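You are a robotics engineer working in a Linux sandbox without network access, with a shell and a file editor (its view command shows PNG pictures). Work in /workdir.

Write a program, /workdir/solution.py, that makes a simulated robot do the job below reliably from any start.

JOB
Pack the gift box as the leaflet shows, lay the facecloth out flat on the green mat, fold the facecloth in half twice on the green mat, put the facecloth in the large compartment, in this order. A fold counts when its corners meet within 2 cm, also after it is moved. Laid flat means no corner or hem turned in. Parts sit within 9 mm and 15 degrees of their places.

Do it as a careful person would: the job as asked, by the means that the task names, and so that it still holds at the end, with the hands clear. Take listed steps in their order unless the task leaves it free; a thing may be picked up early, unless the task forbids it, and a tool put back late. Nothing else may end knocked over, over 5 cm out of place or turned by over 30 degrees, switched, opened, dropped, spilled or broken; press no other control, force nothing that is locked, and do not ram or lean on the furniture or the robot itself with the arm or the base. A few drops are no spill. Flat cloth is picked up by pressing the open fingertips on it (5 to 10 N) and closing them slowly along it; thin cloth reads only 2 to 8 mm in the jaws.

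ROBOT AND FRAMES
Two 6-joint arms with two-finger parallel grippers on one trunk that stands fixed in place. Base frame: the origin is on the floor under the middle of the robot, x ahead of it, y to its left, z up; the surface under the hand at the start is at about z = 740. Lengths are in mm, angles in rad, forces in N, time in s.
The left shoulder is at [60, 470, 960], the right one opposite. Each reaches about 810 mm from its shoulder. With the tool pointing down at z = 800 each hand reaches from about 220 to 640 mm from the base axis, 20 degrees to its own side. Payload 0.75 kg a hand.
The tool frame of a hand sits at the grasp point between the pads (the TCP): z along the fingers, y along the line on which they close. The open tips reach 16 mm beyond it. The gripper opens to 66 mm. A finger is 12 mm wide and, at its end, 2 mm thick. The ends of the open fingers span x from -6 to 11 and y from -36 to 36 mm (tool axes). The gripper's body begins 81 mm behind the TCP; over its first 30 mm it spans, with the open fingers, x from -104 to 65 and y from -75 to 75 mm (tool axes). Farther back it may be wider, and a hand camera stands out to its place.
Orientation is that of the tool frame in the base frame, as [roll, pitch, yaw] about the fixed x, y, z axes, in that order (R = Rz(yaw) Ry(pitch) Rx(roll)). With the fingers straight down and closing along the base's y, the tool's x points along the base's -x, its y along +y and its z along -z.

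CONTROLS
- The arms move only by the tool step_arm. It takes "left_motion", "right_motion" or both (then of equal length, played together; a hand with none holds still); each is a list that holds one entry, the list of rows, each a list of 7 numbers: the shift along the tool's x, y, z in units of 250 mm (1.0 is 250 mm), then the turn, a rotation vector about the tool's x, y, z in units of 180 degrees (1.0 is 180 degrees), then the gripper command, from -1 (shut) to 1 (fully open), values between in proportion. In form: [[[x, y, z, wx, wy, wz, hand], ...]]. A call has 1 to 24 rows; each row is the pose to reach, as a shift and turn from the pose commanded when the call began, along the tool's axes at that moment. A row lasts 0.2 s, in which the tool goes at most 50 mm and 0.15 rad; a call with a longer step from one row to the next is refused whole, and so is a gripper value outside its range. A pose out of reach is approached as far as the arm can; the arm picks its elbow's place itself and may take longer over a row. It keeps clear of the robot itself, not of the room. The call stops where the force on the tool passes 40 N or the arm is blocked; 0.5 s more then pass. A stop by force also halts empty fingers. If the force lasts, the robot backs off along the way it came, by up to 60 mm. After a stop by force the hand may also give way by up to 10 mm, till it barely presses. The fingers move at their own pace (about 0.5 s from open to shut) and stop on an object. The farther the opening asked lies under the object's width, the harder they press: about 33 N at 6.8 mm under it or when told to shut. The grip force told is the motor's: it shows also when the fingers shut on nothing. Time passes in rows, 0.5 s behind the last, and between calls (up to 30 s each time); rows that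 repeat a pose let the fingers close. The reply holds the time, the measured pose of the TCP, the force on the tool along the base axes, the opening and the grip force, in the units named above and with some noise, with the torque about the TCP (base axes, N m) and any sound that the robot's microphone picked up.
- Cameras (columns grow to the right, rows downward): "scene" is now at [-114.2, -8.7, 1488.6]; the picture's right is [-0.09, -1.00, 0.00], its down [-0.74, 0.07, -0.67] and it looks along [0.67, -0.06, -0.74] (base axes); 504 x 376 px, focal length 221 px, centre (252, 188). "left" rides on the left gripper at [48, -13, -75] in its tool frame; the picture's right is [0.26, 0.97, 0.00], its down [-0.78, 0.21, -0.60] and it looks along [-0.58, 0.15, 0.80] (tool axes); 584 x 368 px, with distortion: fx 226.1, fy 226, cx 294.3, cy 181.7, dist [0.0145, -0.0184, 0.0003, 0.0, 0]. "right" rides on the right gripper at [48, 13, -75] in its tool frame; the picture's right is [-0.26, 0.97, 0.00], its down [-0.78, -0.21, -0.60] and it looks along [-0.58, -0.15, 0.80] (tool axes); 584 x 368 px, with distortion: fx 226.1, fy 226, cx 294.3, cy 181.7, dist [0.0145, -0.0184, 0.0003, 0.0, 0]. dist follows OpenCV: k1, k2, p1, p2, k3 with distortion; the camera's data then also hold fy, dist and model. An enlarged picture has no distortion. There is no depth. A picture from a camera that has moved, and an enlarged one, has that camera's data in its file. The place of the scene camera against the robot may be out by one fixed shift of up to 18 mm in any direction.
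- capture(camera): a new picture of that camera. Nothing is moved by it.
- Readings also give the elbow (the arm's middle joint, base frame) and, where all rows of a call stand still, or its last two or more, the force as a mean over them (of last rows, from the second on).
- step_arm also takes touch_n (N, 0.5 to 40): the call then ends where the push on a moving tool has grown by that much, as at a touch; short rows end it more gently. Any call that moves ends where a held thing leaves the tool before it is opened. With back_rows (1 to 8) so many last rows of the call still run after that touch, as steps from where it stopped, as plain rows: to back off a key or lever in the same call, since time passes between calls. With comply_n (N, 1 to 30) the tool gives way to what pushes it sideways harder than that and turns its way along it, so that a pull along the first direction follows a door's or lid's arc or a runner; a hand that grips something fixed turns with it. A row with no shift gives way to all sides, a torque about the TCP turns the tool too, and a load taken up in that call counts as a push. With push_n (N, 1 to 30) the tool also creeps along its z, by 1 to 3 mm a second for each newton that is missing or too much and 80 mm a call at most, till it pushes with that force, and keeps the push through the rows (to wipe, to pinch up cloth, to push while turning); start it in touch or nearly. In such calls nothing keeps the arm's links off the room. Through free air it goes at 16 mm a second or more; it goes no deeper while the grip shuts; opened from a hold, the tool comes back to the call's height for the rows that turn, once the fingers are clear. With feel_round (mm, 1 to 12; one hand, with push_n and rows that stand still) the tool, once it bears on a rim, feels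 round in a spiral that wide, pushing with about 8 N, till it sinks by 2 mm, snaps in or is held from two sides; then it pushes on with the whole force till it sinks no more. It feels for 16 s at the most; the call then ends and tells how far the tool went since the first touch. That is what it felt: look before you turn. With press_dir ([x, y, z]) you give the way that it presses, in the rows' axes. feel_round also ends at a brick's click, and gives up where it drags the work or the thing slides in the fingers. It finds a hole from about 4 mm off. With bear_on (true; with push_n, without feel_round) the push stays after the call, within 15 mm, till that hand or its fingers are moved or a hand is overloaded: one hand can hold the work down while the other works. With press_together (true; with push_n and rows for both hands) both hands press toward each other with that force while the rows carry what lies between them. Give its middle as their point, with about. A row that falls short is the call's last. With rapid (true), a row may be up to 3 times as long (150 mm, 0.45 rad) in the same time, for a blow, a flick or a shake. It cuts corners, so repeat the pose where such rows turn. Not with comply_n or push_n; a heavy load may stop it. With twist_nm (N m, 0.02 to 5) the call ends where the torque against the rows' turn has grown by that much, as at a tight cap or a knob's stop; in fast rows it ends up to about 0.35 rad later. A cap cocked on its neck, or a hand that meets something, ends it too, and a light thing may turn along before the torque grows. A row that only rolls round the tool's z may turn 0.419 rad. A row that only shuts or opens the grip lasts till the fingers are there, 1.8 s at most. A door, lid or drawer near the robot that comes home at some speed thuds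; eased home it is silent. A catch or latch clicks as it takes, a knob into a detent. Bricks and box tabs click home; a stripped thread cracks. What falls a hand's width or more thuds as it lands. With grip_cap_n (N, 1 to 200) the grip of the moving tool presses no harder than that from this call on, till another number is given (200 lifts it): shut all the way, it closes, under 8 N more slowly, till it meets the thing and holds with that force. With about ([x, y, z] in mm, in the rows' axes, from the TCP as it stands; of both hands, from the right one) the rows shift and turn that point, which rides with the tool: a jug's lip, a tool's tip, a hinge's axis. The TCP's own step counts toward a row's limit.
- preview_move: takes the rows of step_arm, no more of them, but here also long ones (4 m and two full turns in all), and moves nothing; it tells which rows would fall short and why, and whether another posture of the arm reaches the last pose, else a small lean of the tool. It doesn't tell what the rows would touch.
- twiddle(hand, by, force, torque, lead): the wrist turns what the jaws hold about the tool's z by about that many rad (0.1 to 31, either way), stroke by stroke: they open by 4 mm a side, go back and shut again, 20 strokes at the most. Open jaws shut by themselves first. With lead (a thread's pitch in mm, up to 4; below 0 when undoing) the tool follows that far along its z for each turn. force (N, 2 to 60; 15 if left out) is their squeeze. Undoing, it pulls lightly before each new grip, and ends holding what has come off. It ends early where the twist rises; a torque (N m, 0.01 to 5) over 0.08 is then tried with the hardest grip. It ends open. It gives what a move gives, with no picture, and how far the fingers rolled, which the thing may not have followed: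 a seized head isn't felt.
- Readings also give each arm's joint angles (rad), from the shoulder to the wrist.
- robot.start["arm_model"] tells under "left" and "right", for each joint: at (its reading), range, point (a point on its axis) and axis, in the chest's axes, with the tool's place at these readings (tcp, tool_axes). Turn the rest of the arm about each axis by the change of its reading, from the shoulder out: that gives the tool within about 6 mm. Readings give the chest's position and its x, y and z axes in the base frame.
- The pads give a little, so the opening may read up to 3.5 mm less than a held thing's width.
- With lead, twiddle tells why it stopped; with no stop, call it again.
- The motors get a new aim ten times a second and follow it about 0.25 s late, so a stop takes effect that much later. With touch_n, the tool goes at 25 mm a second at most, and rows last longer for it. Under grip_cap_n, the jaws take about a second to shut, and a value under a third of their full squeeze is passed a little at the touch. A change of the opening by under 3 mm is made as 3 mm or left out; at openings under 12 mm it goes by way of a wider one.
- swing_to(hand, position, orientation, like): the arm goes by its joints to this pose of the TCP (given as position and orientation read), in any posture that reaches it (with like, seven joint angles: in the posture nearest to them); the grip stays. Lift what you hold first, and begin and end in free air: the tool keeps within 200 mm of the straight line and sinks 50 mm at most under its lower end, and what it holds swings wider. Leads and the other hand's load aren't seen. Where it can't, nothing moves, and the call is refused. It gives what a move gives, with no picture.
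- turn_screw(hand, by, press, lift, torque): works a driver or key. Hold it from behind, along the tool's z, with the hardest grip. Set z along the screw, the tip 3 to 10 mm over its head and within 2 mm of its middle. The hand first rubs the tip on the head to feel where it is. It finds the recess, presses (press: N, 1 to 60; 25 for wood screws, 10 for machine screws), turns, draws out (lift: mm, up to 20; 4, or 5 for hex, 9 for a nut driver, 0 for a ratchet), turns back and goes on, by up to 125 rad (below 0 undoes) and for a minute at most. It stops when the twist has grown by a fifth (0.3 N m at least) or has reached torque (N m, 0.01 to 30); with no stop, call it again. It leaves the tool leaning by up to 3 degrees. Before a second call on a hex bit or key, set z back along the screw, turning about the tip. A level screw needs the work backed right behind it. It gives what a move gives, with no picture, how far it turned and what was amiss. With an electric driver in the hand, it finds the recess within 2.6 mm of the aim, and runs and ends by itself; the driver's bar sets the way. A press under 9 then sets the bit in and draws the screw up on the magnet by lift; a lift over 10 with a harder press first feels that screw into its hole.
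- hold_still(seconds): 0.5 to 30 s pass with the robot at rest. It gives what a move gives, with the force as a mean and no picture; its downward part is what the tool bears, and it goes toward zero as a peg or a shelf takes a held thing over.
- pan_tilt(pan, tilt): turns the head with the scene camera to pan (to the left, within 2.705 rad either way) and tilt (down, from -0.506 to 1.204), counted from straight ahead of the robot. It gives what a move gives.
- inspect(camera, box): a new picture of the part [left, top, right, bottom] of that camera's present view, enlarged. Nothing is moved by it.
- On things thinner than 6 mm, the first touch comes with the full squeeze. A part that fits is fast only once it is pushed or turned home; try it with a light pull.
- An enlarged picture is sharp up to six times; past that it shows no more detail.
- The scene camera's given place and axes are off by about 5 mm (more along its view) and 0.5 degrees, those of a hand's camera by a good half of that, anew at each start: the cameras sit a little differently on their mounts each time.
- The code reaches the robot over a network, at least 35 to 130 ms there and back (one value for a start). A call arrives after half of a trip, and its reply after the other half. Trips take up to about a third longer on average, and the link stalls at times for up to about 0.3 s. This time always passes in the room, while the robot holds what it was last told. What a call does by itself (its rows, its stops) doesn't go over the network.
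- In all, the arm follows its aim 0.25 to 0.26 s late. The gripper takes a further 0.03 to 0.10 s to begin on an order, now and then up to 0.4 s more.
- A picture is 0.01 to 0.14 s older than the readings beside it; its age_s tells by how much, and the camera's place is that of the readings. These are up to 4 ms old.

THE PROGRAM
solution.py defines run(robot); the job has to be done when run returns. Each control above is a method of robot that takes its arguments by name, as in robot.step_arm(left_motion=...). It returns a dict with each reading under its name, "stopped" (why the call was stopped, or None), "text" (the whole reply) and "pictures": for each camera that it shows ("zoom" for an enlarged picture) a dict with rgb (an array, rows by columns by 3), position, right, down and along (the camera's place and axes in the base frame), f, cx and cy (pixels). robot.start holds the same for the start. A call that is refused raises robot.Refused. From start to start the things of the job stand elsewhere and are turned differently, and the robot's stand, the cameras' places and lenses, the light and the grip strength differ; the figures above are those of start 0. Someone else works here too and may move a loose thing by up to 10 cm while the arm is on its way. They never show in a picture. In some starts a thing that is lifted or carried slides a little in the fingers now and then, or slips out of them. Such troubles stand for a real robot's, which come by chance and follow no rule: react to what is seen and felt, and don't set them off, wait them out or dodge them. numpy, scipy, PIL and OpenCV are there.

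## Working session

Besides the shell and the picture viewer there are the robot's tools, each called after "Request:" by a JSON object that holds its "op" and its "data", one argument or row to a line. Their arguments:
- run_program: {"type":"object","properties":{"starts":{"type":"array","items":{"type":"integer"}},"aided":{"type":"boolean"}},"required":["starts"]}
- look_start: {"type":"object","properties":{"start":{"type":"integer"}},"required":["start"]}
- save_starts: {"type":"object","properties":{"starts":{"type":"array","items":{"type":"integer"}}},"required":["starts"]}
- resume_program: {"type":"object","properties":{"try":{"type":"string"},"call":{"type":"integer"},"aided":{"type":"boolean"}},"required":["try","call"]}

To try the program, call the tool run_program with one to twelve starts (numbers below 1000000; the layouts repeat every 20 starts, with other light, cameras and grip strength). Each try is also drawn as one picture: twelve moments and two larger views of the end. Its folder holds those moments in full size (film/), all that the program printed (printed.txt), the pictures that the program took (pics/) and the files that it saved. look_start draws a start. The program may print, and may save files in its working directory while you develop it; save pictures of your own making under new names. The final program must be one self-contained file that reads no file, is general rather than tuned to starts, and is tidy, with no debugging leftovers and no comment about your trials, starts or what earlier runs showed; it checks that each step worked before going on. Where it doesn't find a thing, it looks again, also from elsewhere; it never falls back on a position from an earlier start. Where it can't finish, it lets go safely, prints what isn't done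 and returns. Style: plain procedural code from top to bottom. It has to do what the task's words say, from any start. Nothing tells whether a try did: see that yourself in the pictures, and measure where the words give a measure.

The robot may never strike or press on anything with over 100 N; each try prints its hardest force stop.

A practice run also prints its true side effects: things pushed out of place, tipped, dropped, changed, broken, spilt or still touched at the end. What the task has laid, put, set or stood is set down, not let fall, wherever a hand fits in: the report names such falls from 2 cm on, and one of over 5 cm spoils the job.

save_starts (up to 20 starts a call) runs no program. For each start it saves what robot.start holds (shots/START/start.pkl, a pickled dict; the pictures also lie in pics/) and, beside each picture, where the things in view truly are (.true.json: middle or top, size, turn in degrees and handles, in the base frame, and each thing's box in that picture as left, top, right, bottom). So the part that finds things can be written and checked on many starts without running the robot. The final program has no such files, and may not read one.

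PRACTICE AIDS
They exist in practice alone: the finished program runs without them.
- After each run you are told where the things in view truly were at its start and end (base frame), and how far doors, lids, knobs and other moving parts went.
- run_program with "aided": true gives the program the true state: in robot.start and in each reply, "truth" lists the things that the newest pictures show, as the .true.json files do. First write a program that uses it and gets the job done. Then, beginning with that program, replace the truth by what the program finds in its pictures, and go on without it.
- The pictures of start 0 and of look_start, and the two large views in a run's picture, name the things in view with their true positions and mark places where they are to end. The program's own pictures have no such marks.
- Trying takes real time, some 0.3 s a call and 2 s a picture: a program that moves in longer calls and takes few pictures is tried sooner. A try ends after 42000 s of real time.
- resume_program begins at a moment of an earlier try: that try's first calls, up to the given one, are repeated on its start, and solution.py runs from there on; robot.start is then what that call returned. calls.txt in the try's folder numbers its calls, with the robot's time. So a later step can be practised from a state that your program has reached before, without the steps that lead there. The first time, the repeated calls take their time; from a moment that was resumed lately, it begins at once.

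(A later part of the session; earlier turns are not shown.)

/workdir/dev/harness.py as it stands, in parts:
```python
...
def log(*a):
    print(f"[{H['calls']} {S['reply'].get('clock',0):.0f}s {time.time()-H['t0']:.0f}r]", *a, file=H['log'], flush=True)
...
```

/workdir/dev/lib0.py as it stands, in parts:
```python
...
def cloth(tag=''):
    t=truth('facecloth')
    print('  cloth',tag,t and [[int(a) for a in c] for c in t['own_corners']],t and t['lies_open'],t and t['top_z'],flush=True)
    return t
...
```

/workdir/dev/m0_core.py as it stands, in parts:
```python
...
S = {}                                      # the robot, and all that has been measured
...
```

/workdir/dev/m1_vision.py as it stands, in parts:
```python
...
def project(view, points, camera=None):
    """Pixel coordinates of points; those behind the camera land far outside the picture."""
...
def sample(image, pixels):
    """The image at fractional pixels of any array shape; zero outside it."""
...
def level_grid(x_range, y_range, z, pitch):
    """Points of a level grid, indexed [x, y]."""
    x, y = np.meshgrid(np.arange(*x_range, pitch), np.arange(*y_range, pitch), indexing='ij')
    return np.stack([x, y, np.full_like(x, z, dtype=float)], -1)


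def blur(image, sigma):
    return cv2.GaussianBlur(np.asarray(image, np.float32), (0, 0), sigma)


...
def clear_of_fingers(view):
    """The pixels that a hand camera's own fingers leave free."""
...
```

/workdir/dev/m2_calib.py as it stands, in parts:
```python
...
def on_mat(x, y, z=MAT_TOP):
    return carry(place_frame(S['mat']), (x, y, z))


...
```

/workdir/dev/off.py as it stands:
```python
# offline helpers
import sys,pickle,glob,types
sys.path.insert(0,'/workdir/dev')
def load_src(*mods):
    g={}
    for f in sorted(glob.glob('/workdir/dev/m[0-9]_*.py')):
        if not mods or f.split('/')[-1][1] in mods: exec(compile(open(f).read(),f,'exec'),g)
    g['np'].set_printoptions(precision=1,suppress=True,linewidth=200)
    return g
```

Request:
{"op": "run_program", "data": {
  "starts": [0,1,2,3,4,5,6,7],
  "aided": true
}}

```text
start 0: the program ran to its end; ended at 199 s after 109 calls; force stops 0; side effects: none; picture: runs/008_start0/film.png
truly, at the start (base frame, mm): gift box middle [451.0, -225.0, 760.0], turned -90.0 degrees; squid can middle [551.0, -403.0, 790.0], turned -120.0 degrees; meat loaf can middle [382.0, -421.0, 790.0], turned -83.0 degrees; bean can middle [462.0, -380.0, 790.0], turned 61.0 degrees; soap pack middle [494.0, -493.0, 790.0], turned -87.0 degrees; candle pack middle [337.0, -525.0, 801.0], turned -93.0 degrees; coffee pack middle [580.0, -493.0, 791.0], turned -88.0 degrees; biscuit pack middle [429.0, -528.0, 796.0], turned 3.0 degrees; facecloth middle [440.0, 68.0, 768.0], its own corners [[410.0, 137.0, 756.0], [469.0, 82.0, 746.0], [485.0, 137.0, 767.0], [342.0, -16.0, 747.0]], 21% lying open; green mat top [446.0, 97.0, 744.0], turned -89.0 degrees; large compartment top [384.0, -225.0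, 743.0], turned -90.0 degrees; green mat middle [446.0, 97.0, 742.0], turned -89.0 degrees; gift goods board middle [451.0, -445.0, 743.0], turned -90.0 degrees
truly, at the end (base frame, mm): gift box middle [451.0, -225.0, 760.0], turned -90.0 degrees; squid can middle [551.0, -403.0, 790.0], turned -120.0 degrees; meat loaf can middle [382.0, -421.0, 790.0], turned -83.0 degrees; bean can middle [462.0, -380.0, 790.0], turned 61.0 degrees; soap pack middle [494.0, -493.0, 790.0], turned -87.0 degrees; candle pack middle [337.0, -525.0, 801.0], turned -93.0 degrees; coffee pack middle [580.0, -493.0, 791.0], turned -88.0 degrees; biscuit pack middle [429.0, -528.0, 796.0], turned 3.0 degrees; facecloth middle [548.0, 153.0, 757.0], its own corners [[465.0, 128.0, 759.0], [549.0, 269.0, 752.0], [481.0, 80.0, 770.0], [471.0, 66.0, 752.0]], 39% lying open; green mat top [446.0, 97.0, 744.0], turned -89.0 degrees; large compartment top [384.0, -225.0, 743.0], turned -90.0 degrees; gift goods board middle [451.0, -445.0, 743.0], turned -90.0 degrees

start 1: the program ran to its end; ended at 195 s after 106 calls; force stops 0; side effects: none; picture: runs/008_start1/film.png
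truly, at the start (base frame, mm): gift box middle [451.0, -175.0, 760.0], turned -90.0 degrees; squid can middle [551.0, -353.0, 790.0], turned -120.0 degrees; meat loaf can middle [319.0, -369.0, 790.0], turned 129.0 degrees; bean can middle [417.0, -413.0, 790.0], turned 167.0 degrees; soap pack middle [513.0, -437.0, 790.0], turned 15.0 degrees; candle pack middle [455.0, -528.0, 795.0], turned -26.0 degrees; coffee pack middle [580.0, -443.0, 791.0], turned -88.0 degrees; biscuit pack middle [372.0, -530.0, 790.0], turned 26.0 degrees; facecloth middle [493.0, 79.0, 767.0], its own corners [[404.0, 138.0, 747.0], [523.0, 97.0, 746.0], [498.0, 157.0, 763.0], [429.0, -39.0, 747.0]], 24% lying open; green mat top [456.0, 135.0, 744.0], turned -90.0 degrees; large compartment top [384.0, -175.0, 743.0], turned -90.0 degrees; gift goods board middle [451.0, -395.0, 743.0], turned -90.0 degrees; green mat middle [456.0, 135.0, 742.0], turned -90.0 degrees
truly, at the end (base frame, mm): gift box middle [451.0, -175.0, 760.0], turned -90.0 degrees; squid can middle [551.0, -353.0, 790.0], turned -120.0 degrees; meat loaf can middle [319.0, -369.0, 790.0], turned 129.0 degrees; bean can middle [417.0, -413.0, 790.0], turned 167.0 degrees; soap pack middle [513.0, -437.0, 790.0], turned 15.0 degrees; candle pack middle [455.0, -528.0, 795.0], turned -26.0 degrees; coffee pack middle [580.0, -443.0, 791.0], turned -88.0 degrees; biscuit pack middle [372.0, -530.0, 790.0], turned 26.0 degrees; facecloth middle [502.0, 183.0, 760.0], its own corners [[476.0, 194.0, 766.0], [375.0, 102.0, 771.0], [465.0, 176.0, 747.0], [564.0, 276.0, 780.0]], 28% lying open; green mat top [456.0, 135.0, 744.0], turned -90.0 degrees; large compartment top [384.0, -175.0, 743.0], turned -90.0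 degrees

start 2: the program ran to its end; ended at 206 s after 105 calls; force stops 0; side effects: none; picture: runs/008_start2/film.png
truly, at the start (base frame, mm): gift box middle [501.0, -175.0, 760.0], turned -90.0 degrees; squid can middle [601.0, -353.0, 790.0], turned -120.0 degrees; meat loaf can middle [472.0, -520.0, 784.0], turned 63.0 degrees; bean can middle [501.0, -353.0, 790.0], turned -40.0 degrees; soap pack middle [476.0, -425.0, 790.0], turned 91.0 degrees; candle pack middle [372.0, -443.0, 801.0], turned -94.0 degrees; coffee pack middle [630.0, -443.0, 791.0], turned -88.0 degrees; biscuit pack middle [404.0, -361.0, 796.0], turned 4.0 degrees; facecloth middle [467.0, 132.0, 768.0], its own corners [[456.0, 203.0, 762.0], [502.0, 141.0, 746.0], [537.0, 180.0, 763.0], [342.0, 75.0, 754.0]], 22% lying open; green mat top [490.0, 136.0, 744.0], turned -92.0 degrees; large compartment top [434.0, -175.0, 743.0], turned -90.0 degrees; green mat middle [490.0, 136.0, 742.0], turned -92.0 degrees; gift goods board middle [501.0, -395.0, 743.0], turned -90.0 degrees
truly, at the end (base frame, mm): gift box middle [501.0, -175.0, 760.0], turned -90.0 degrees; squid can middle [601.0, -353.0, 790.0], turned -120.0 degrees; meat loaf can middle [472.0, -520.0, 784.0], turned 63.0 degrees; bean can middle [501.0, -353.0, 790.0], turned -40.0 degrees; soap pack middle [476.0, -425.0, 790.0], turned 91.0 degrees; candle pack middle [372.0, -443.0, 801.0], turned -94.0 degrees; coffee pack middle [630.0, -443.0, 791.0], turned -88.0 degrees; biscuit pack middle [404.0, -361.0, 796.0], turned 4.0 degrees; facecloth middle [516.0, 132.0, 758.0], its own corners [[428.0, 10.0, 755.0], [510.0, 212.0, 748.0], [557.0, 168.0, 747.0], [401.0, 34.0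, 750.0]], 42% lying open; green mat top [490.0, 136.0, 744.0], turned -92.0 degrees; large compartment top [434.0, -175.0, 743.0], turned -90.0 degrees

start 3: the program ran to its end; ended at 205 s after 107 calls; force stops 0; side effects: none; picture: runs/008_start3/film.png
truly, at the start (base frame, mm): gift box middle [501.0, -175.0, 760.0], turned -90.0 degrees; squid can middle [601.0, -353.0, 790.0], turned -120.0 degrees; meat loaf can middle [387.0, -356.0, 790.0], turned -44.0 degrees; bean can middle [501.0, -353.0, 790.0], turned -40.0 degrees; soap pack middle [473.0, -478.0, 790.0], turned -32.0 degrees; candle pack middle [369.0, -467.0, 801.0], turned -40.0 degrees; coffee pack middle [630.0, -443.0, 791.0], turned -88.0 degrees; biscuit pack middle [563.0, -525.0, 790.0], turned -93.0 degrees; facecloth middle [492.0, 94.0, 766.0], its own corners [[484.0, 163.0, 755.0], [526.0, 101.0, 746.0], [553.0, 146.0, 759.0], [365.0, 34.0, 751.0]], 23% lying open; green mat top [498.0, 132.0, 744.0], turned -89.0 degrees; large compartment top [434.0, -175.0, 743.0], turned -90.0 degrees; green mat middle [498.0, 132.0, 742.0], turned -89.0 degrees; gift goods board middle [501.0, -395.0, 743.0], turned -90.0 degrees
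truly, at the end (base frame, mm): gift box middle [501.0, -175.0, 760.0], turned -90.0 degrees; squid can middle [601.0, -353.0, 790.0], turned -120.0 degrees; meat loaf can middle [387.0, -356.0, 790.0], turned -44.0 degrees; bean can middle [501.0, -353.0, 790.0], turned -40.0 degrees; soap pack middle [473.0, -478.0, 790.0], turned -32.0 degrees; candle pack middle [369.0, -467.0, 801.0], turned -40.0 degrees; coffee pack middle [630.0, -443.0, 791.0], turned -88.0 degrees; biscuit pack middle [563.0, -525.0, 790.0], turned -93.0 degrees; facecloth middle [523.0, 180.0, 759.0], its own corners [[652.0, 190.0, 747.0], [437.0, 126.0, 747.0], [481.0, 97.0, 747.0], [483.0, 195.0, 761.0]], 34% lying open; green mat top [498.0, 132.0, 744.0], turned -89.0 degrees; large compartment top [434.0, -175.0, 743.0], turned -90.0 degrees

start 4: the program ran to its end; ended at 193 s after 107 calls; force stops 0; side effects: none; picture: runs/008_start4/film.png
truly, at the start (base frame, mm): gift box middle [451.0, -125.0, 760.0], turned -90.0 degrees; squid can middle [551.0, -303.0, 790.0], turned -120.0 degrees; meat loaf can middle [321.0, -382.0, 790.0], turned -97.0 degrees; bean can middle [451.0, -361.0, 790.0], turned -103.0 degrees; soap pack middle [364.0, -472.0, 784.0], turned -138.0 degrees; candle pack middle [472.0, -485.0, 795.0], turned -116.0 degrees; coffee pack middle [580.0, -393.0, 791.0], turned -88.0 degrees; biscuit pack middle [333.0, -298.0, 796.0], turned 78.0 degrees; facecloth middle [492.0, 129.0, 766.0], its own corners [[448.0, 185.0, 763.0], [521.0, 147.0, 746.0], [512.0, 199.0, 748.0], [418.0, 12.0, 748.0]], 23% lying open; green mat top [436.0, 188.0, 744.0], turned -90.0 degrees; large compartment top [384.0, -125.0, 743.0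], turned -90.0 degrees; gift goods board middle [451.0, -345.0, 743.0], turned -90.0 degrees; green mat middle [436.0, 188.0, 742.0], turned -90.0 degrees
truly, at the end (base frame, mm): gift box middle [451.0, -125.0, 760.0], turned -90.0 degrees; squid can middle [551.0, -303.0, 790.0], turned -120.0 degrees; meat loaf can middle [321.0, -382.0, 790.0], turned -97.0 degrees; bean can middle [451.0, -361.0, 790.0], turned -103.0 degrees; soap pack middle [364.0, -472.0, 784.0], turned -138.0 degrees; candle pack middle [472.0, -485.0, 795.0], turned -116.0 degrees; coffee pack middle [580.0, -393.0, 791.0], turned -88.0 degrees; biscuit pack middle [333.0, -298.0, 796.0], turned 78.0 degrees; facecloth middle [418.0, 202.0, 756.0], its own corners [[279.0, 114.0, 747.0], [346.0, 135.0, 773.0], [540.0, 331.0, 747.0], [489.0, 135.0, 748.0]], 39% lying open; green mat top [436.0, 188.0, 744.0], turned -90.0 degrees; large compartment top [384.0, -125.0, 743.0], turned -90.0 degrees

start 5: the program ran to its end; ended at 179 s after 98 calls; force stops 0; side effects: face towel is still touched; picture: runs/008_start5/film.png
truly, at the start (base frame, mm): gift box middle [451.0, -125.0, 760.0], turned -90.0 degrees; squid can middle [551.0, -303.0, 790.0], turned -120.0 degrees; meat loaf can middle [308.0, -327.0, 790.0], turned 1.0 degrees; bean can middle [451.0, -303.0, 790.0], turned -40.0 degrees; soap pack middle [407.0, -479.0, 784.0], turned -112.0 degrees; candle pack middle [321.0, -411.0, 801.0], turned -161.0 degrees; coffee pack middle [580.0, -393.0, 791.0], turned -88.0 degrees; biscuit pack middle [429.0, -384.0, 796.0], turned -68.0 degrees; facecloth middle [417.0, 147.0, 767.0], its own corners [[412.0, 219.0, 760.0], [452.0,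 153.0, 746.0], [485.0, 192.0, 764.0], [286.0, 95.0, 751.0]], 22% lying open; green mat top [441.0, 228.0, 744.0], turned -93.0 degrees; large compartment top [384.0, -125.0, 743.0], turned -90.0 degrees; gift goods board middle [451.0, -345.0, 743.0], turned -90.0 degrees; green mat middle [441.0, 228.0, 742.0], turned -93.0 degrees
truly, at the end (base frame, mm): gift box middle [451.0, -125.0, 760.0], turned -90.0 degrees; squid can middle [551.0, -303.0, 790.0], turned -120.0 degrees; meat loaf can middle [308.0, -327.0, 790.0], turned 1.0 degrees; bean can middle [451.0, -303.0, 790.0], turned -40.0 degrees; soap pack middle [407.0, -479.0, 784.0], turned -112.0 degrees; candle pack middle [321.0, -411.0, 801.0], turned -161.0 degrees; coffee pack middle [580.0, -393.0, 791.0], turned -88.0 degrees; biscuit pack middle [429.0, -384.0, 796.0], turned -68.0 degrees; facecloth middle [469.0, 263.0, 755.0], its own corners [[410.0, 201.0, 781.0], [379.0, 148.0, 758.0], [494.0, 153.0, 758.0], [608.0, 373.0, 778.0]], 46% lying open; green mat top [441.0, 228.0, 744.0], turned -93.0 degrees; large compartment top [384.0, -125.0, 743.0], turned -90.0 degrees; green mat middle [441.0, 228.0, 742.0], turned -93.0 degrees; gift leaflet middle [768.0, -23.0, 873.0], turned -88.0 degrees
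  experiment(begin(robot))
    ~~~~~~~~~~^^^^^^^^^^^^^^
  File "solution.py", line 870, in experiment
    go('left',[shifted(S['aim']['left'],(0,0,100)),hold_pose('left',on_mat(-60,-60,MAT_TOP+300),(yaw+pose[3])/2),hold_pose('left',a+410*UP,yaw)],step=35,turn=7); show('hang','left')
                                                                                                                 ~~~~~~~~~^^^^^^^^^^^^^^^^^^^^^
  File "solution.py", line 810, in hold_pose
    raise RuntimeError(f'no reach {hand} {point} {yaw}')
RuntimeError: no reach left [ 298.5  100.1 1154. ] 117.59461150368986

start 6: the program ran to its end; ended at 182 s after 96 calls; force stops 0; side effects: face towel is still touched; picture: runs/008_start6/film.png
truly, at the start (base frame, mm): gift box middle [451.0, -125.0, 760.0], turned -90.0 degrees; squid can middle [551.0, -303.0, 790.0], turned -120.0 degrees; meat loaf can middle [364.0, -470.0, 784.0], turned -106.0 degrees; bean can middle [389.0, -292.0, 790.0], turned 150.0 degrees; soap pack middle [494.0, -393.0, 790.0], turned -87.0 degrees; candle pack middle [489.0, -478.0, 795.0], turned -122.0 degrees; coffee pack middle [580.0, -393.0, 791.0], turned -88.0 degrees; biscuit pack middle [369.0, -373.0, 796.0], turned 59.0 degrees; facecloth middle [462.0, 205.0, 766.0], its own corners [[454.0, 269.0, 768.0], [494.0, 210.0, 746.0], [510.0, 261.0, 751.0], [335.0, 153.0, 750.0]], 24% lying open; green mat top [438.0, 180.0, 744.0], turned -89.0 degrees; large compartment top [384.0, -125.0, 743.0], turned -90.0 degrees; gift goods board middle [451.0, -345.0, 743.0], turned -90.0 degrees; green mat middle [438.0, 180.0, 742.0], turned -89.0 degrees
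truly, at the end (base frame, mm): gift box middle [451.0, -125.0, 760.0], turned -90.0 degrees; squid can middle [551.0, -303.0, 790.0], turned -120.0 degrees; meat loaf can middle [364.0, -470.0, 784.0], turned -106.0 degrees; bean can middle [389.0, -292.0, 790.0], turned 150.0 degrees; soap pack middle [494.0, -393.0, 790.0], turned -87.0 degrees; candle pack middle [489.0, -478.0, 795.0], turned -122.0 degrees; coffee pack middle [580.0, -393.0, 791.0], turned -88.0 degrees; biscuit pack middle [369.0, -373.0, 796.0], turned 59.0 degrees; facecloth middle [432.0, 199.0, 754.0], its own corners [[320.0, 284.0, 748.0], [343.0, 88.0, 748.0], [376.0, 126.0, 776.0], [570.0, 320.0, 776.0]], 53% lying open; green mat top [438.0, 180.0, 744.0], turned -89.0 degrees; large compartment top [384.0, -125.0, 743.0], turned -90.0 degrees; green mat middle [438.0, 180.0, 742.0], turned -89.0 degrees; gift leaflet middle [761.0, -2.0, 873.0], turned -92.0 degrees; gift goods board middle [451.0, -345.0, 743.0], turned -90.0 degrees
  experiment(begin(robot))
    ~~~~~~~~~~^^^^^^^^^^^^^^
  File "solution.py", line 870, in experiment
    go('left',[shifted(S['aim']['left'],(0,0,100)),hold_pose('left',on_mat(-60,-60,MAT_TOP+300),(yaw+pose[3])/2),hold_pose('left',a+410*UP,yaw)],step=35,turn=7); show('hang','left')
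                                                                                                                 ~~~~~~~~~^^^^^^^^^^^^^^^^^^^^^
  File "solution.py", line 810, in hold_pose
    raise RuntimeError(f'no reach {hand} {point} {yaw}')
RuntimeError: no reach left [ 304.2   39.8 1154. ] 112.12588583637627

start 7: the program ran to its end; ended at 194 s after 105 calls; force stops 0; side effects: none; picture: runs/008_start7/film.png
truly, at the start (base frame, mm): gift box middle [501.0, -175.0, 760.0], turned -90.0 degrees; squid can middle [601.0, -353.0, 790.0], turned -120.0 degrees; meat loaf can middle [550.0, -527.0, 784.0], turned -126.0 degrees; bean can middle [396.0, -334.0, 790.0], turned -123.0 degrees; soap pack middle [439.0, -534.0, 784.0], turned 107.0 degrees; candle pack middle [391.0, -433.0, 801.0], turned 25.0 degrees; coffee pack middle [573.0, -441.0, 791.0], turned -72.0 degrees; biscuit pack middle [479.0, -389.0, 796.0], turned -159.0 degrees; facecloth middle [500.0, 152.0, 766.0], its own corners [[490.0, 221.0, 760.0], [535.0, 159.0, 746.0], [559.0, 206.0, 756.0], [373.0, 95.0, 753.0]], 23% lying open; green mat top [498.0, 136.0, 744.0], turned -91.0 degrees; large compartment top [434.0, -175.0, 743.0], turned -90.0 degrees; green mat middle [498.0, 136.0, 742.0], turned -91.0 degrees; gift goods board middle [501.0, -395.0, 743.0], turned -90.0 degrees
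truly, at the end (base frame, mm): gift box middle [501.0, -175.0, 760.0], turned -90.0 degrees; squid can middle [601.0, -353.0, 790.0], turned -120.0 degrees; meat loaf can middle [550.0, -527.0, 784.0], turned -126.0 degrees; bean can middle [396.0, -334.0, 790.0], turned -123.0 degrees; soap pack middle [439.0, -534.0, 784.0], turned 107.0 degrees; candle pack middle [391.0, -433.0, 801.0], turned 25.0 degrees; coffee pack middle [573.0, -441.0, 791.0], turned -72.0 degrees; biscuit pack middle [479.0, -389.0, 796.0], turned -159.0 degrees; facecloth middle [511.0, 153.0, 755.0], its own corners [[552.0, 48.0, 747.0], [389.0, 59.0, 748.0], [427.0, 114.0, 760.0], [644.0, 292.0, 773.0]], 42% lying open; green mat top [498.0, 136.0, 744.0], turned -91.0 degrees; large compartment top [434.0, -175.0, 743.0], turned -90.0 degrees
```

```bash
cd /workdir; tail -n1 runs/008_*/log.txt | grep end; cat > dev/sheet.py <<'EOF'
# usage: sheet.py run tagregex width cols [starts]  -> v/a.png ; pictures from data.pkl
import sys,glob,pickle,re,numpy as np
from PIL import Image, ImageDraw
run,rx,w,cols=sys.argv[1],sys.argv[2],int(sys.argv[3]),int(sys.argv[4])
dirs=sorted(glob.glob(f'/workdir/runs/{run}_start*'),key=lambda d:int(re.findall(r'start(\d+)',d)[0]))
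if len(sys.argv)>5: dirs=[d for d in dirs if re.findall(r'start(\d+)',d)[0] in sys.argv[5].split(',')]
rows=[]
for d in dirs:
    try: D=pickle.load(open(d+'/data.pkl','rb'))
    except Exception: continue
    ims=[]
    for v in D['views']:
        if v['tag'] and re.fullmatch(rx,v['tag']):
            i=Image.fromarray(v['view']['rgb']); s=min(w/i.width,w*0.8/i.height); i=i.resize((int(i.width*s),int(i.height*s)),Image.LANCZOS)
            ImageDraw.Draw(i).text((3,3),f"{d.split('start')[1]} {v['tag']} c{v['call']}",fill=(255,0,255)); ims.append(i)
    rows.append(ims)
if cols<0: flat=[i for r in rows for i in r]; cols=-cols; rows=[flat]
rows=[r[k:k+cols] for r in rows for k in range(0,len(r),cols)]
hs=[max(i.height for i in r) for r in rows]
W=Image.new('RGB',(w*cols,sum(hs))); y=0
for r,h in zip(rows,hs):
    for k,i in enumerate(r): W.paste(i,(k*w,y))
    y+=h
W.save('/workdir/v/a.png'); print(W.size)
EOF
python3 dev/sheet.py 008 'start|lay\d' 330 5
```

```text
[109 199s 281r] end
[106 195s 350r] end
[105 206s 323r] end
[107 205s 306r] end
[107 193s 324r] end
[98 179s 231r] end
[96 182s 282r] end
[105 194s 288r] end
(1650, 1968)
```

View /workdir/v/a.png

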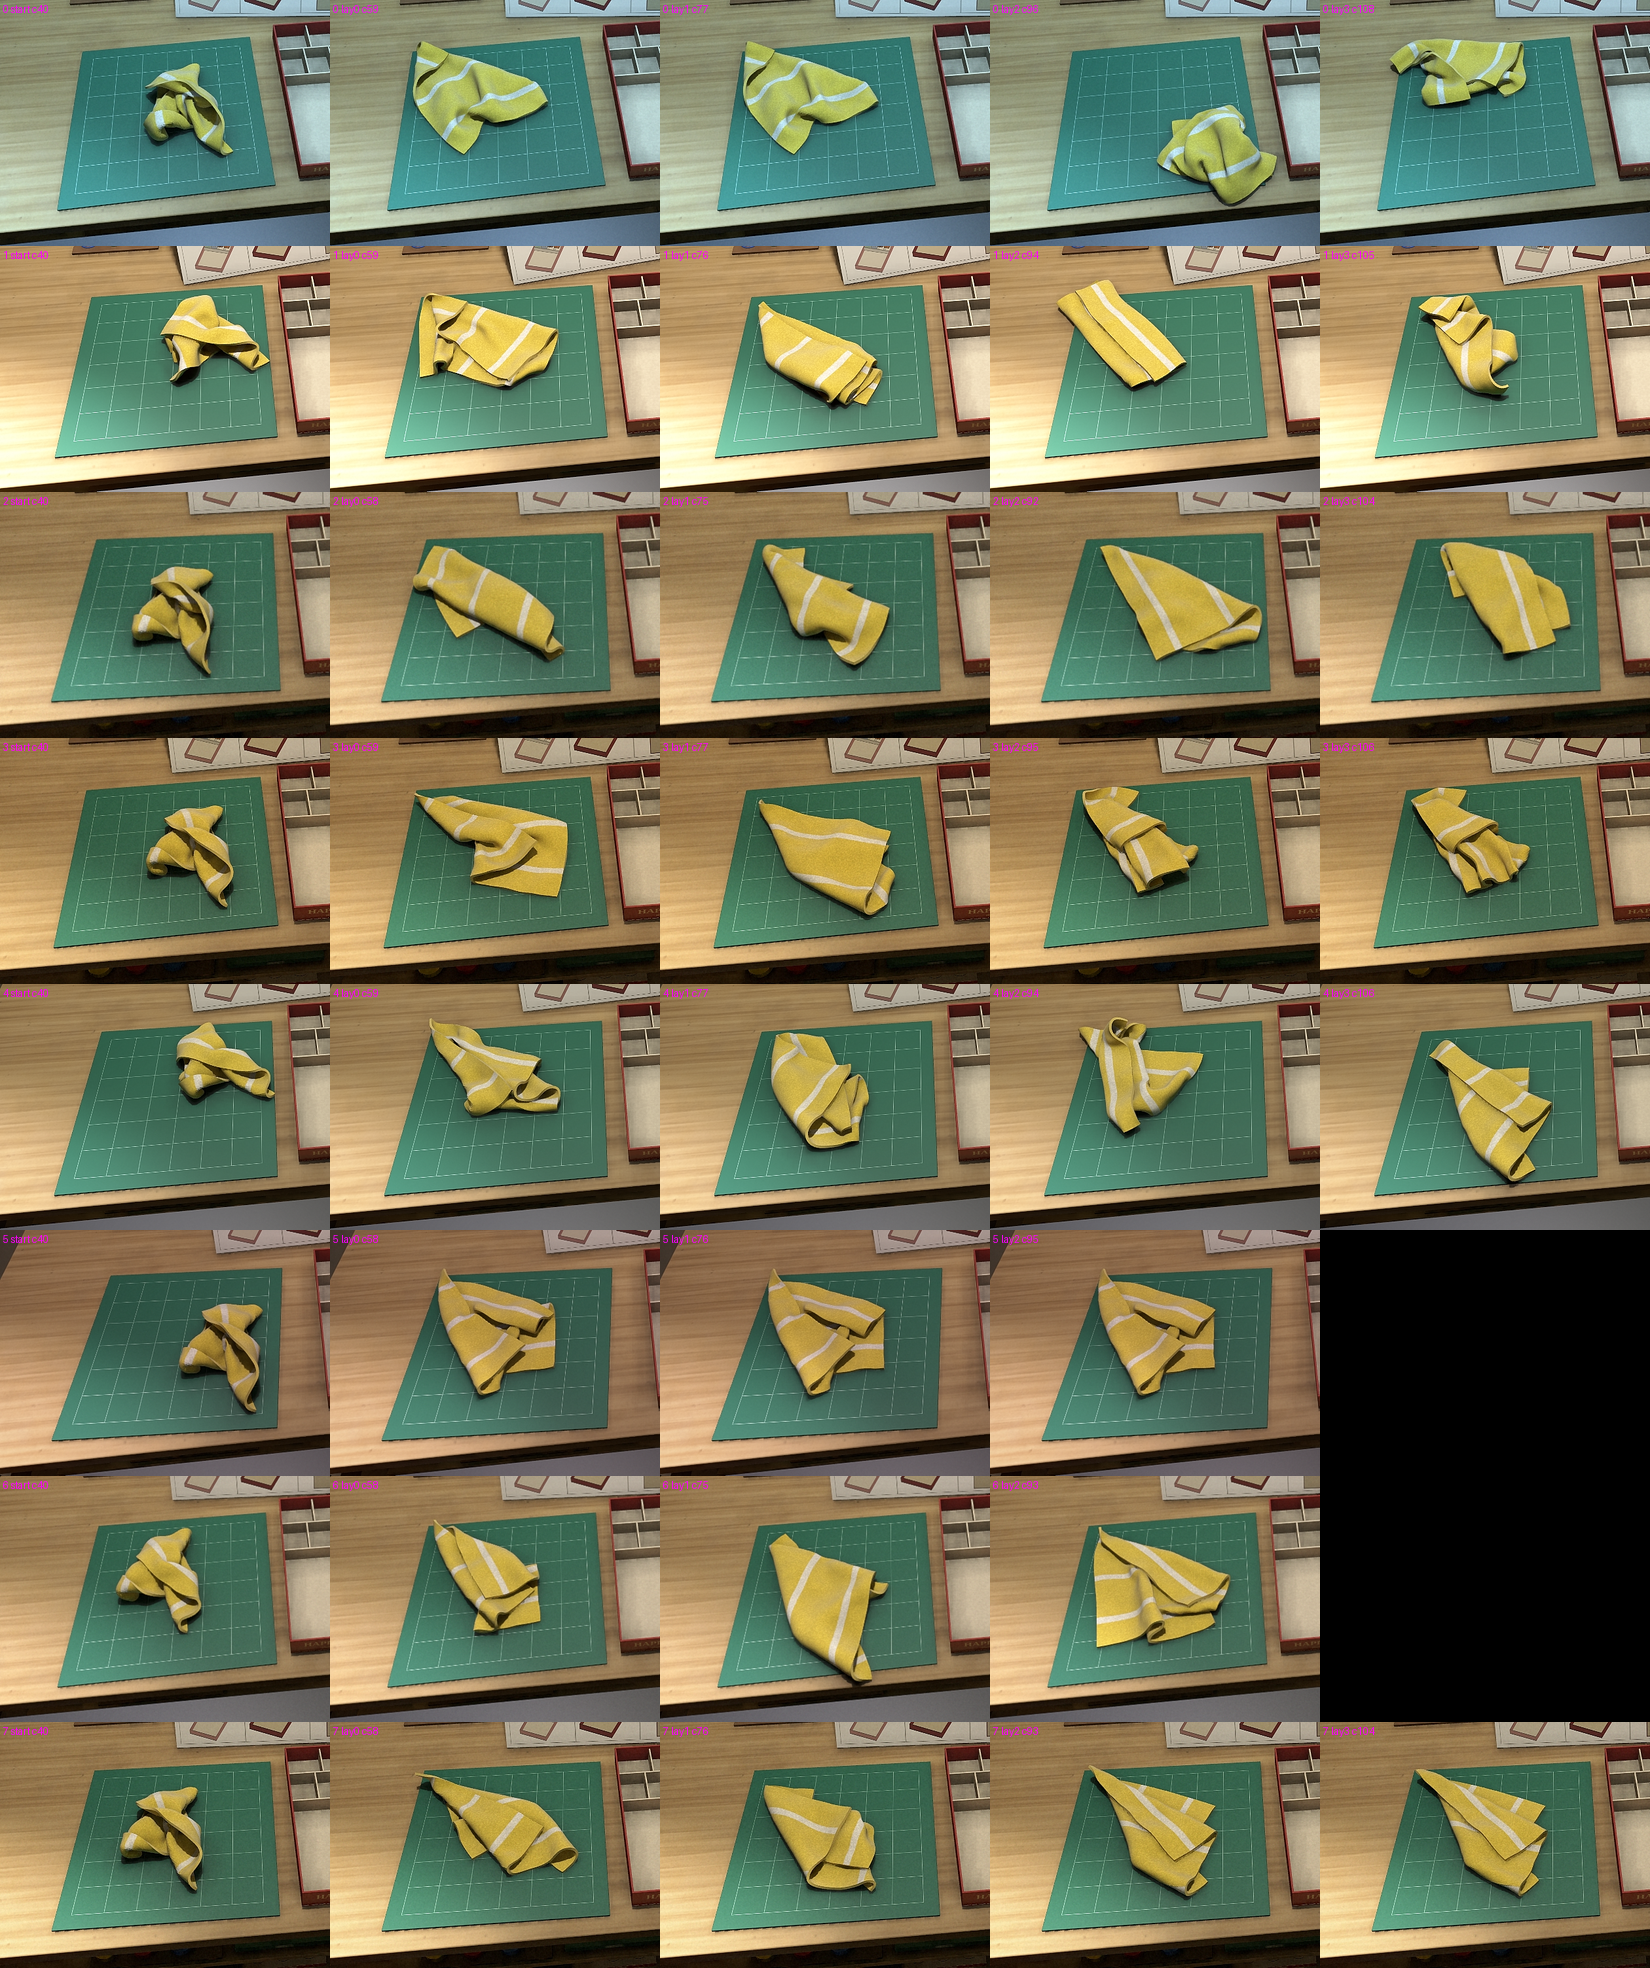

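```bash
cd /workdir; for s in 0 5 7; do echo == $s; grep -E "shut|hang |STOP|cloth lay" runs/008_start$s/log.txt | sed 's/aim.*F/F/' | cut -c1-150; done; python3 dev/sheet.py 008 'lay0_st' 600 3 3,5
```

```text
== 0
[50 85s 80r] shut left F [-4.0, 4.6, 10.2] w 5.4 31.7
[51 88s 90r] hang left F [3.2, -4.7, 1.3] w 3.0 24.1
[59 102s 117r] cloth lay0 [[350, 153, 747], [436, 32, 747], [425, 189, 759], [573, 194, 768]] sides [148, 158, 148, 229] 0.44
[69 117s 137r] shut left F [-2.8, 1.9, 8.0] w 0.0 18.4
[70 120s 142r] hang left F [-0.1, 0.9, -3.4] w 0.0 18.8
[77 132s 155r] cloth lay1 [[350, 153, 747], [436, 32, 747], [425, 190, 759], [580, 202, 770]] sides [148, 159, 156, 237] 0.44
[87 151s 194r] shut left F [-1.9, 2.8, 8.8] w 5.1 3.5
[88 151s 204r] STOP step_arm stopped in row 13 (left hand): the held thing left the tool; the commanded pose is now the measured one
[88 154s 204r] hang left F [1.1, -1.6, -0.9] w 0.0 26.2
[96 168s 214r] cloth lay2 [[331, -47, 747], [284, -95, 745], [347, 41, 747], [409, 71, 747]] sides [67, 149, 69, 141] 0.28
[99 178s 232r] shut left F [-1.1, 2.9, 8.3] w 8.4 29.6
[100 182s 247r] hang left F [-0.2, -1.1, -4.0] w 7.2 26.1
[108 198s 280r] cloth lay3 [[460, 128, 759], [543, 270, 752], [476, 80, 770], [466, 66, 752]] sides [164, 202, 25, 63] 0.39
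== 5
[50 82s 73r] shut left F [-2.8, 4.5, 12.8] w 2.2 31.7
[51 86s 83r] hang left F [-4.2, 7.9, -7.3] w 2.2 32.0
[58 97s 104r] cloth lay0 [[408, 198, 774], [374, 152, 749], [487, 158, 755], [606, 374, 778]] sides [62, 113, 247, 264] 0.46
[68 116s 143r] shut left F [-0.4, 1.4, 8.2] w 5.3 4.3
[69 116s 146r] STOP step_arm stopped in row 3 (left hand): the held thing left the tool; the commanded pose is now the measured one
[69 118s 146r] hang left F [0.4, 0.6, -0.2] w 0.0 25.4
[76 132s 159r] cloth lay1 [[408, 199, 775], [371, 151, 750], [492, 154, 758], [605, 375, 779]] sides [66, 121, 248, 264] 0.46
[86 146s 181r] shut left F [-0.4, -0.7, 7.9] w 0.0 25.7
[87 150s 184r] hang left F [-4.8, 7.1, -6.7] w 0.0 24.9
[95 164s 199r] cloth lay2 [[408, 199, 775], [371, 150, 750], [493, 154, 758], [606, 375, 778]] sides [66, 122, 248, 264] 0.46
[98 179s 231r] shut left F [-1.0, 2.4, 8.4] w 5.3 9.0
== 7
[50 88s 84r] shut left F [-3.0, 4.5, 9.5] w 3.6 3.3
[51 92s 95r] hang left F [0.3, 0.1, -3.5] w 2.1 31.3
[58 103s 120r] cloth lay0 [[487, 66, 771], [405, 37, 748], [445, 189, 748], [630, 307, 781]] sides [90, 157, 222, 281] 0.37
[68 120s 150r] shut left F [1.3, 0.0, 8.2] w 1.7 30.8
[69 124s 161r] hang left F [-4.3, 7.0, -6.0] w 1.3 30.9
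[76 136s 186r] cloth lay1 [[525, 105, 781], [606, 183, 749], [405, 75, 763], [371, 72, 751]] sides [117, 229, 36, 161] 0.36
[85 146s 202r] STOP step_arm stopped in row 6 (left hand): the held thing left the tool; the commanded pose is now the measured one
[85 149s 202r] shut left F [-0.8, 1.7, 0.4] w 20.2 0.3
[86 152s 211r] hang left F [1.2, -1.0, -1.3] w 3.6 4.5
[93 164s 234r] cloth lay2 [[553, 48, 747], [388, 61, 749], [426, 116, 760], [647, 285, 781]] sides [166, 68, 279, 258] 0.42
[96 177s 268r] shut left F [-4.5, 3.3, 8.7] w 0.0 0.4
[97 181s 272r] hang left F [-1.2, 2.3, -2.5] w 0.0 0.0
[104 193s 287r] cloth lay3 [[553, 48, 747], [390, 59, 748], [427, 114, 760], [644, 292, 773]] sides [163, 68, 281, 262] 0.42
(1800, 764)
```

View /workdir/v/a.png

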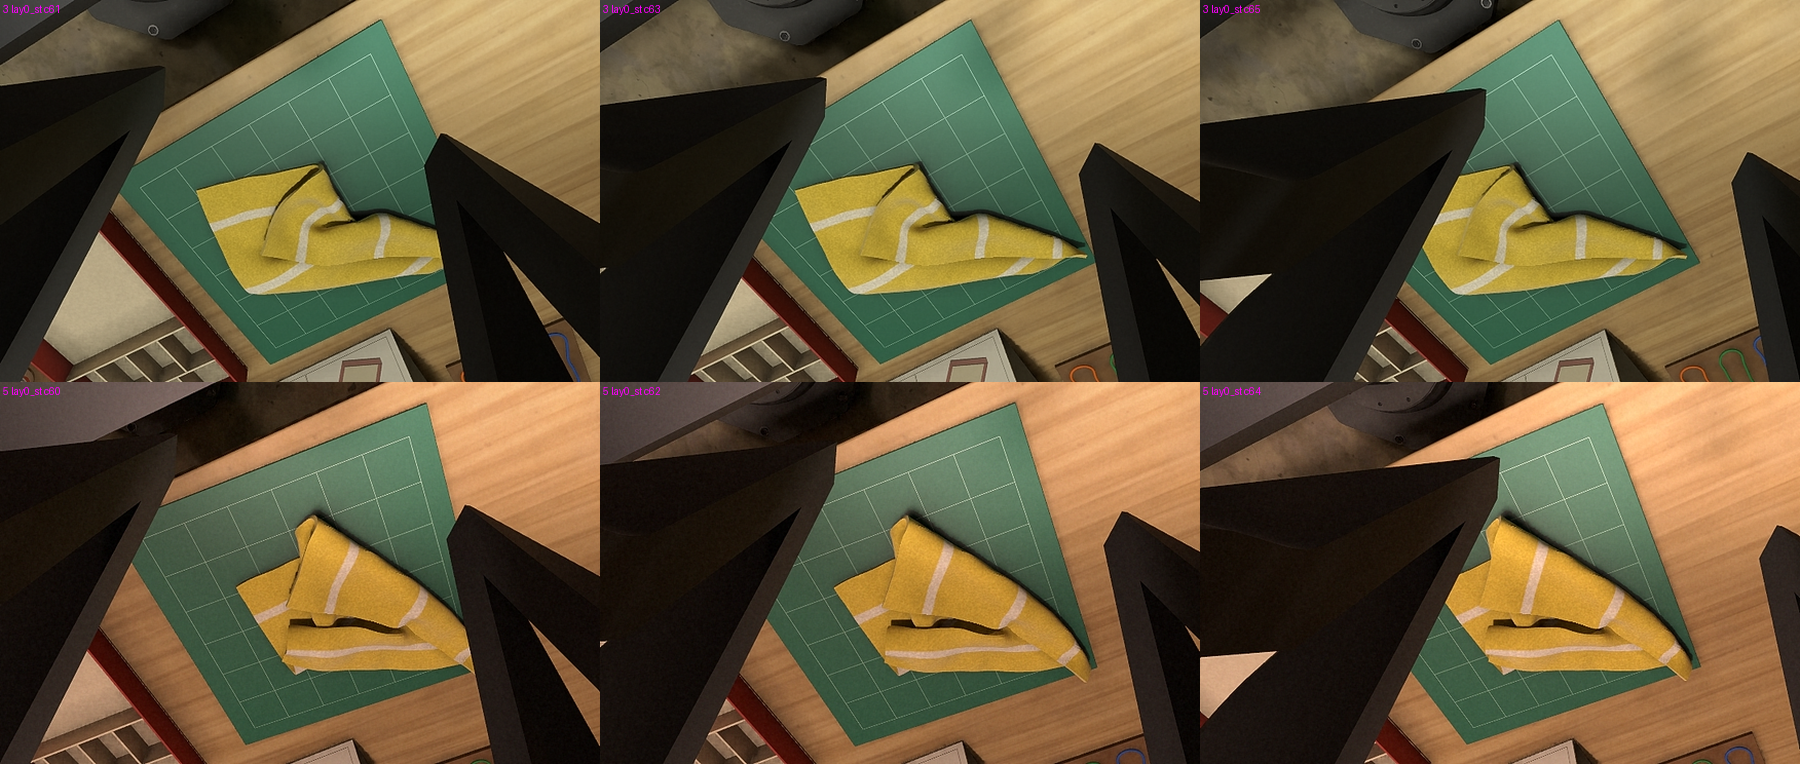

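```bash
cd /workdir
cat > dev/t5.py <<'EOF'
from off import *
g=load_src(); globals().update(g)
import time
outs=[]
for st in (3,5,6):
    D=pickle.load(open(f'/workdir/runs/008_start{st}/data.pkl','rb')); S.update(D['S'])
    vs=[v['view'] for v in D['views'] if v['tag']=='lay0_st']
    t0=time.time()
    c=on_mat(0,0); P=1.0
    zs=np.arange(742,800,1.0)
    ims=[]
    for v in vs:
        gr=np.log(v['rgb'][...,:2].astype(np.float32).mean(2)+8); hp=blur(gr,0.6)-blur(gr,2.5)
        hp=hp/np.sqrt(blur(hp*hp,3)+1e-5); ims.append(np.dstack([hp,clear_of_fingers(v)]))
    vol=[]
    for z in zs:
        G=level_grid((c[0]-180,c[0]+180),(c[1]-180,c[1]+180),z,P)
        w=[sample(i,project(v,G)) for i,v in zip(ims,vs)]
        num=0;den=0
        for a,b in ((0,1),(1,2)):
            m=w[a][...,1]*w[b][...,1]; num=num+w[a][...,0]*w[b][...,0]*m; den=den+(w[a][...,0]**2+w[b][...,0]**2)/2*m
        vol.append(blur(num,2.5)/(blur(den,2.5)+0.05))
    vol=np.array(vol); k=vol.argmax(0); Z=zs[k]; conf=vol.max(0)
    G[...,2]=Z; rgb=sample(vs[1]['rgb'],project(vs[1],G)).astype(np.uint8)
    print(time.time()-t0, vs[1]['rgb'].shape, vs[1]['focal'], vs[1]['frame'][:3,3], np.median(conf[rgb[...,0]>rgb[...,2]*1.8]))
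    hz=cv2.applyColorMap(np.clip((Z-742)*6,0,255).astype(np.uint8),cv2.COLORMAP_TURBO)[...,::-1].copy(); hz[conf<0.35]=0
    outs.append(np.vstack([rgb[::-1,::-1],hz[::-1,::-1]]))
from PIL import Image
Image.fromarray(np.hstack(outs)).resize((1440,960)).save('/workdir/v/a.png')
EOF
cd dev; python3 t5.py
```

```text
1.4529519081115723 (372, 584, 3) [402.9 402.9] [ 281.2  284.8 1195.3] 0.8855817
1.3029239177703857 (372, 584, 3) [423.6 423.6] [ 210.5  362.5 1192.6] 0.86145926
1.2630729675292969 (372, 584, 3) [402.9 402.9] [ 224.3  331.5 1197.7] 0.90366644Traceback (most recent call last):
  File "/workdir/dev/t5.py", line 29, in <module>
    Image.fromarray(np.hstack(outs)).resize((1440,960)).save('/workdir/v/a.png')
                    ~~~~~~~~~^^^^^^
    return _nx.concatenate(arrs, 1, dtype=dtype, casting=casting)
           ~~~~~~~~~~~~~~~^^^^^^^^^^^^^^^^^^^^^^^^^^^^^^^^^^^^^^^
ValueError: all the input array dimensions except for the concatenation axis must match exactly, but along dimension 0, the array at index 0 has size 720 and the array at index 1 has size 722
```

View /workdir/v/a.png

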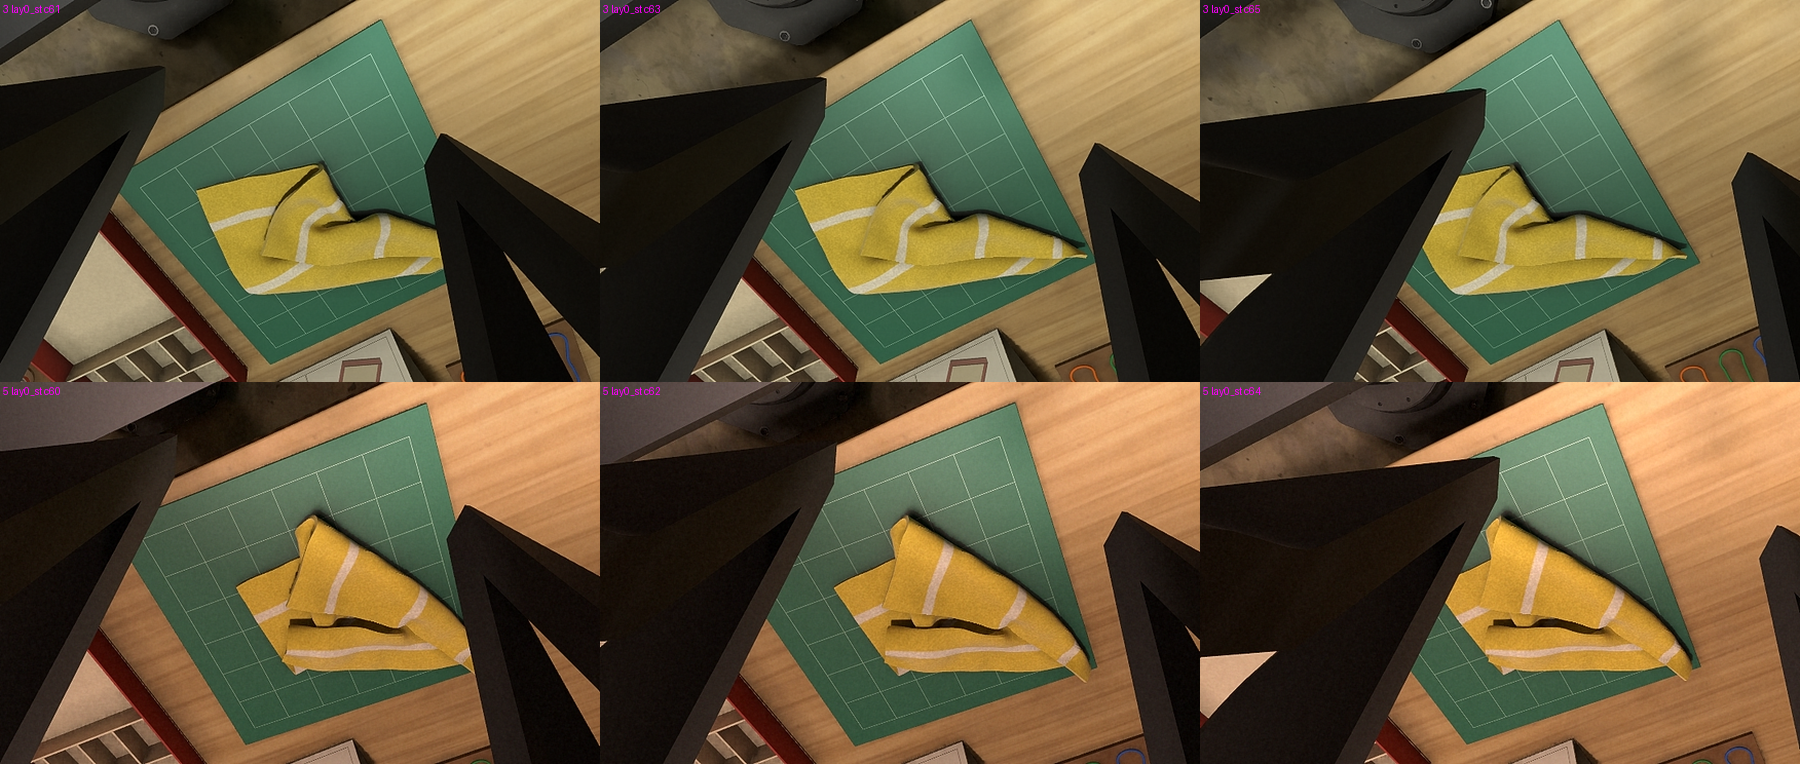

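```bash
cd /workdir/dev; sed -i 's/c=on_mat(0,0);/c=np.round(on_mat(0,0));/; s/.resize((1440,960))//' t5.py; python3 t5.py >/dev/null && echo ok
```

```text
ok
```

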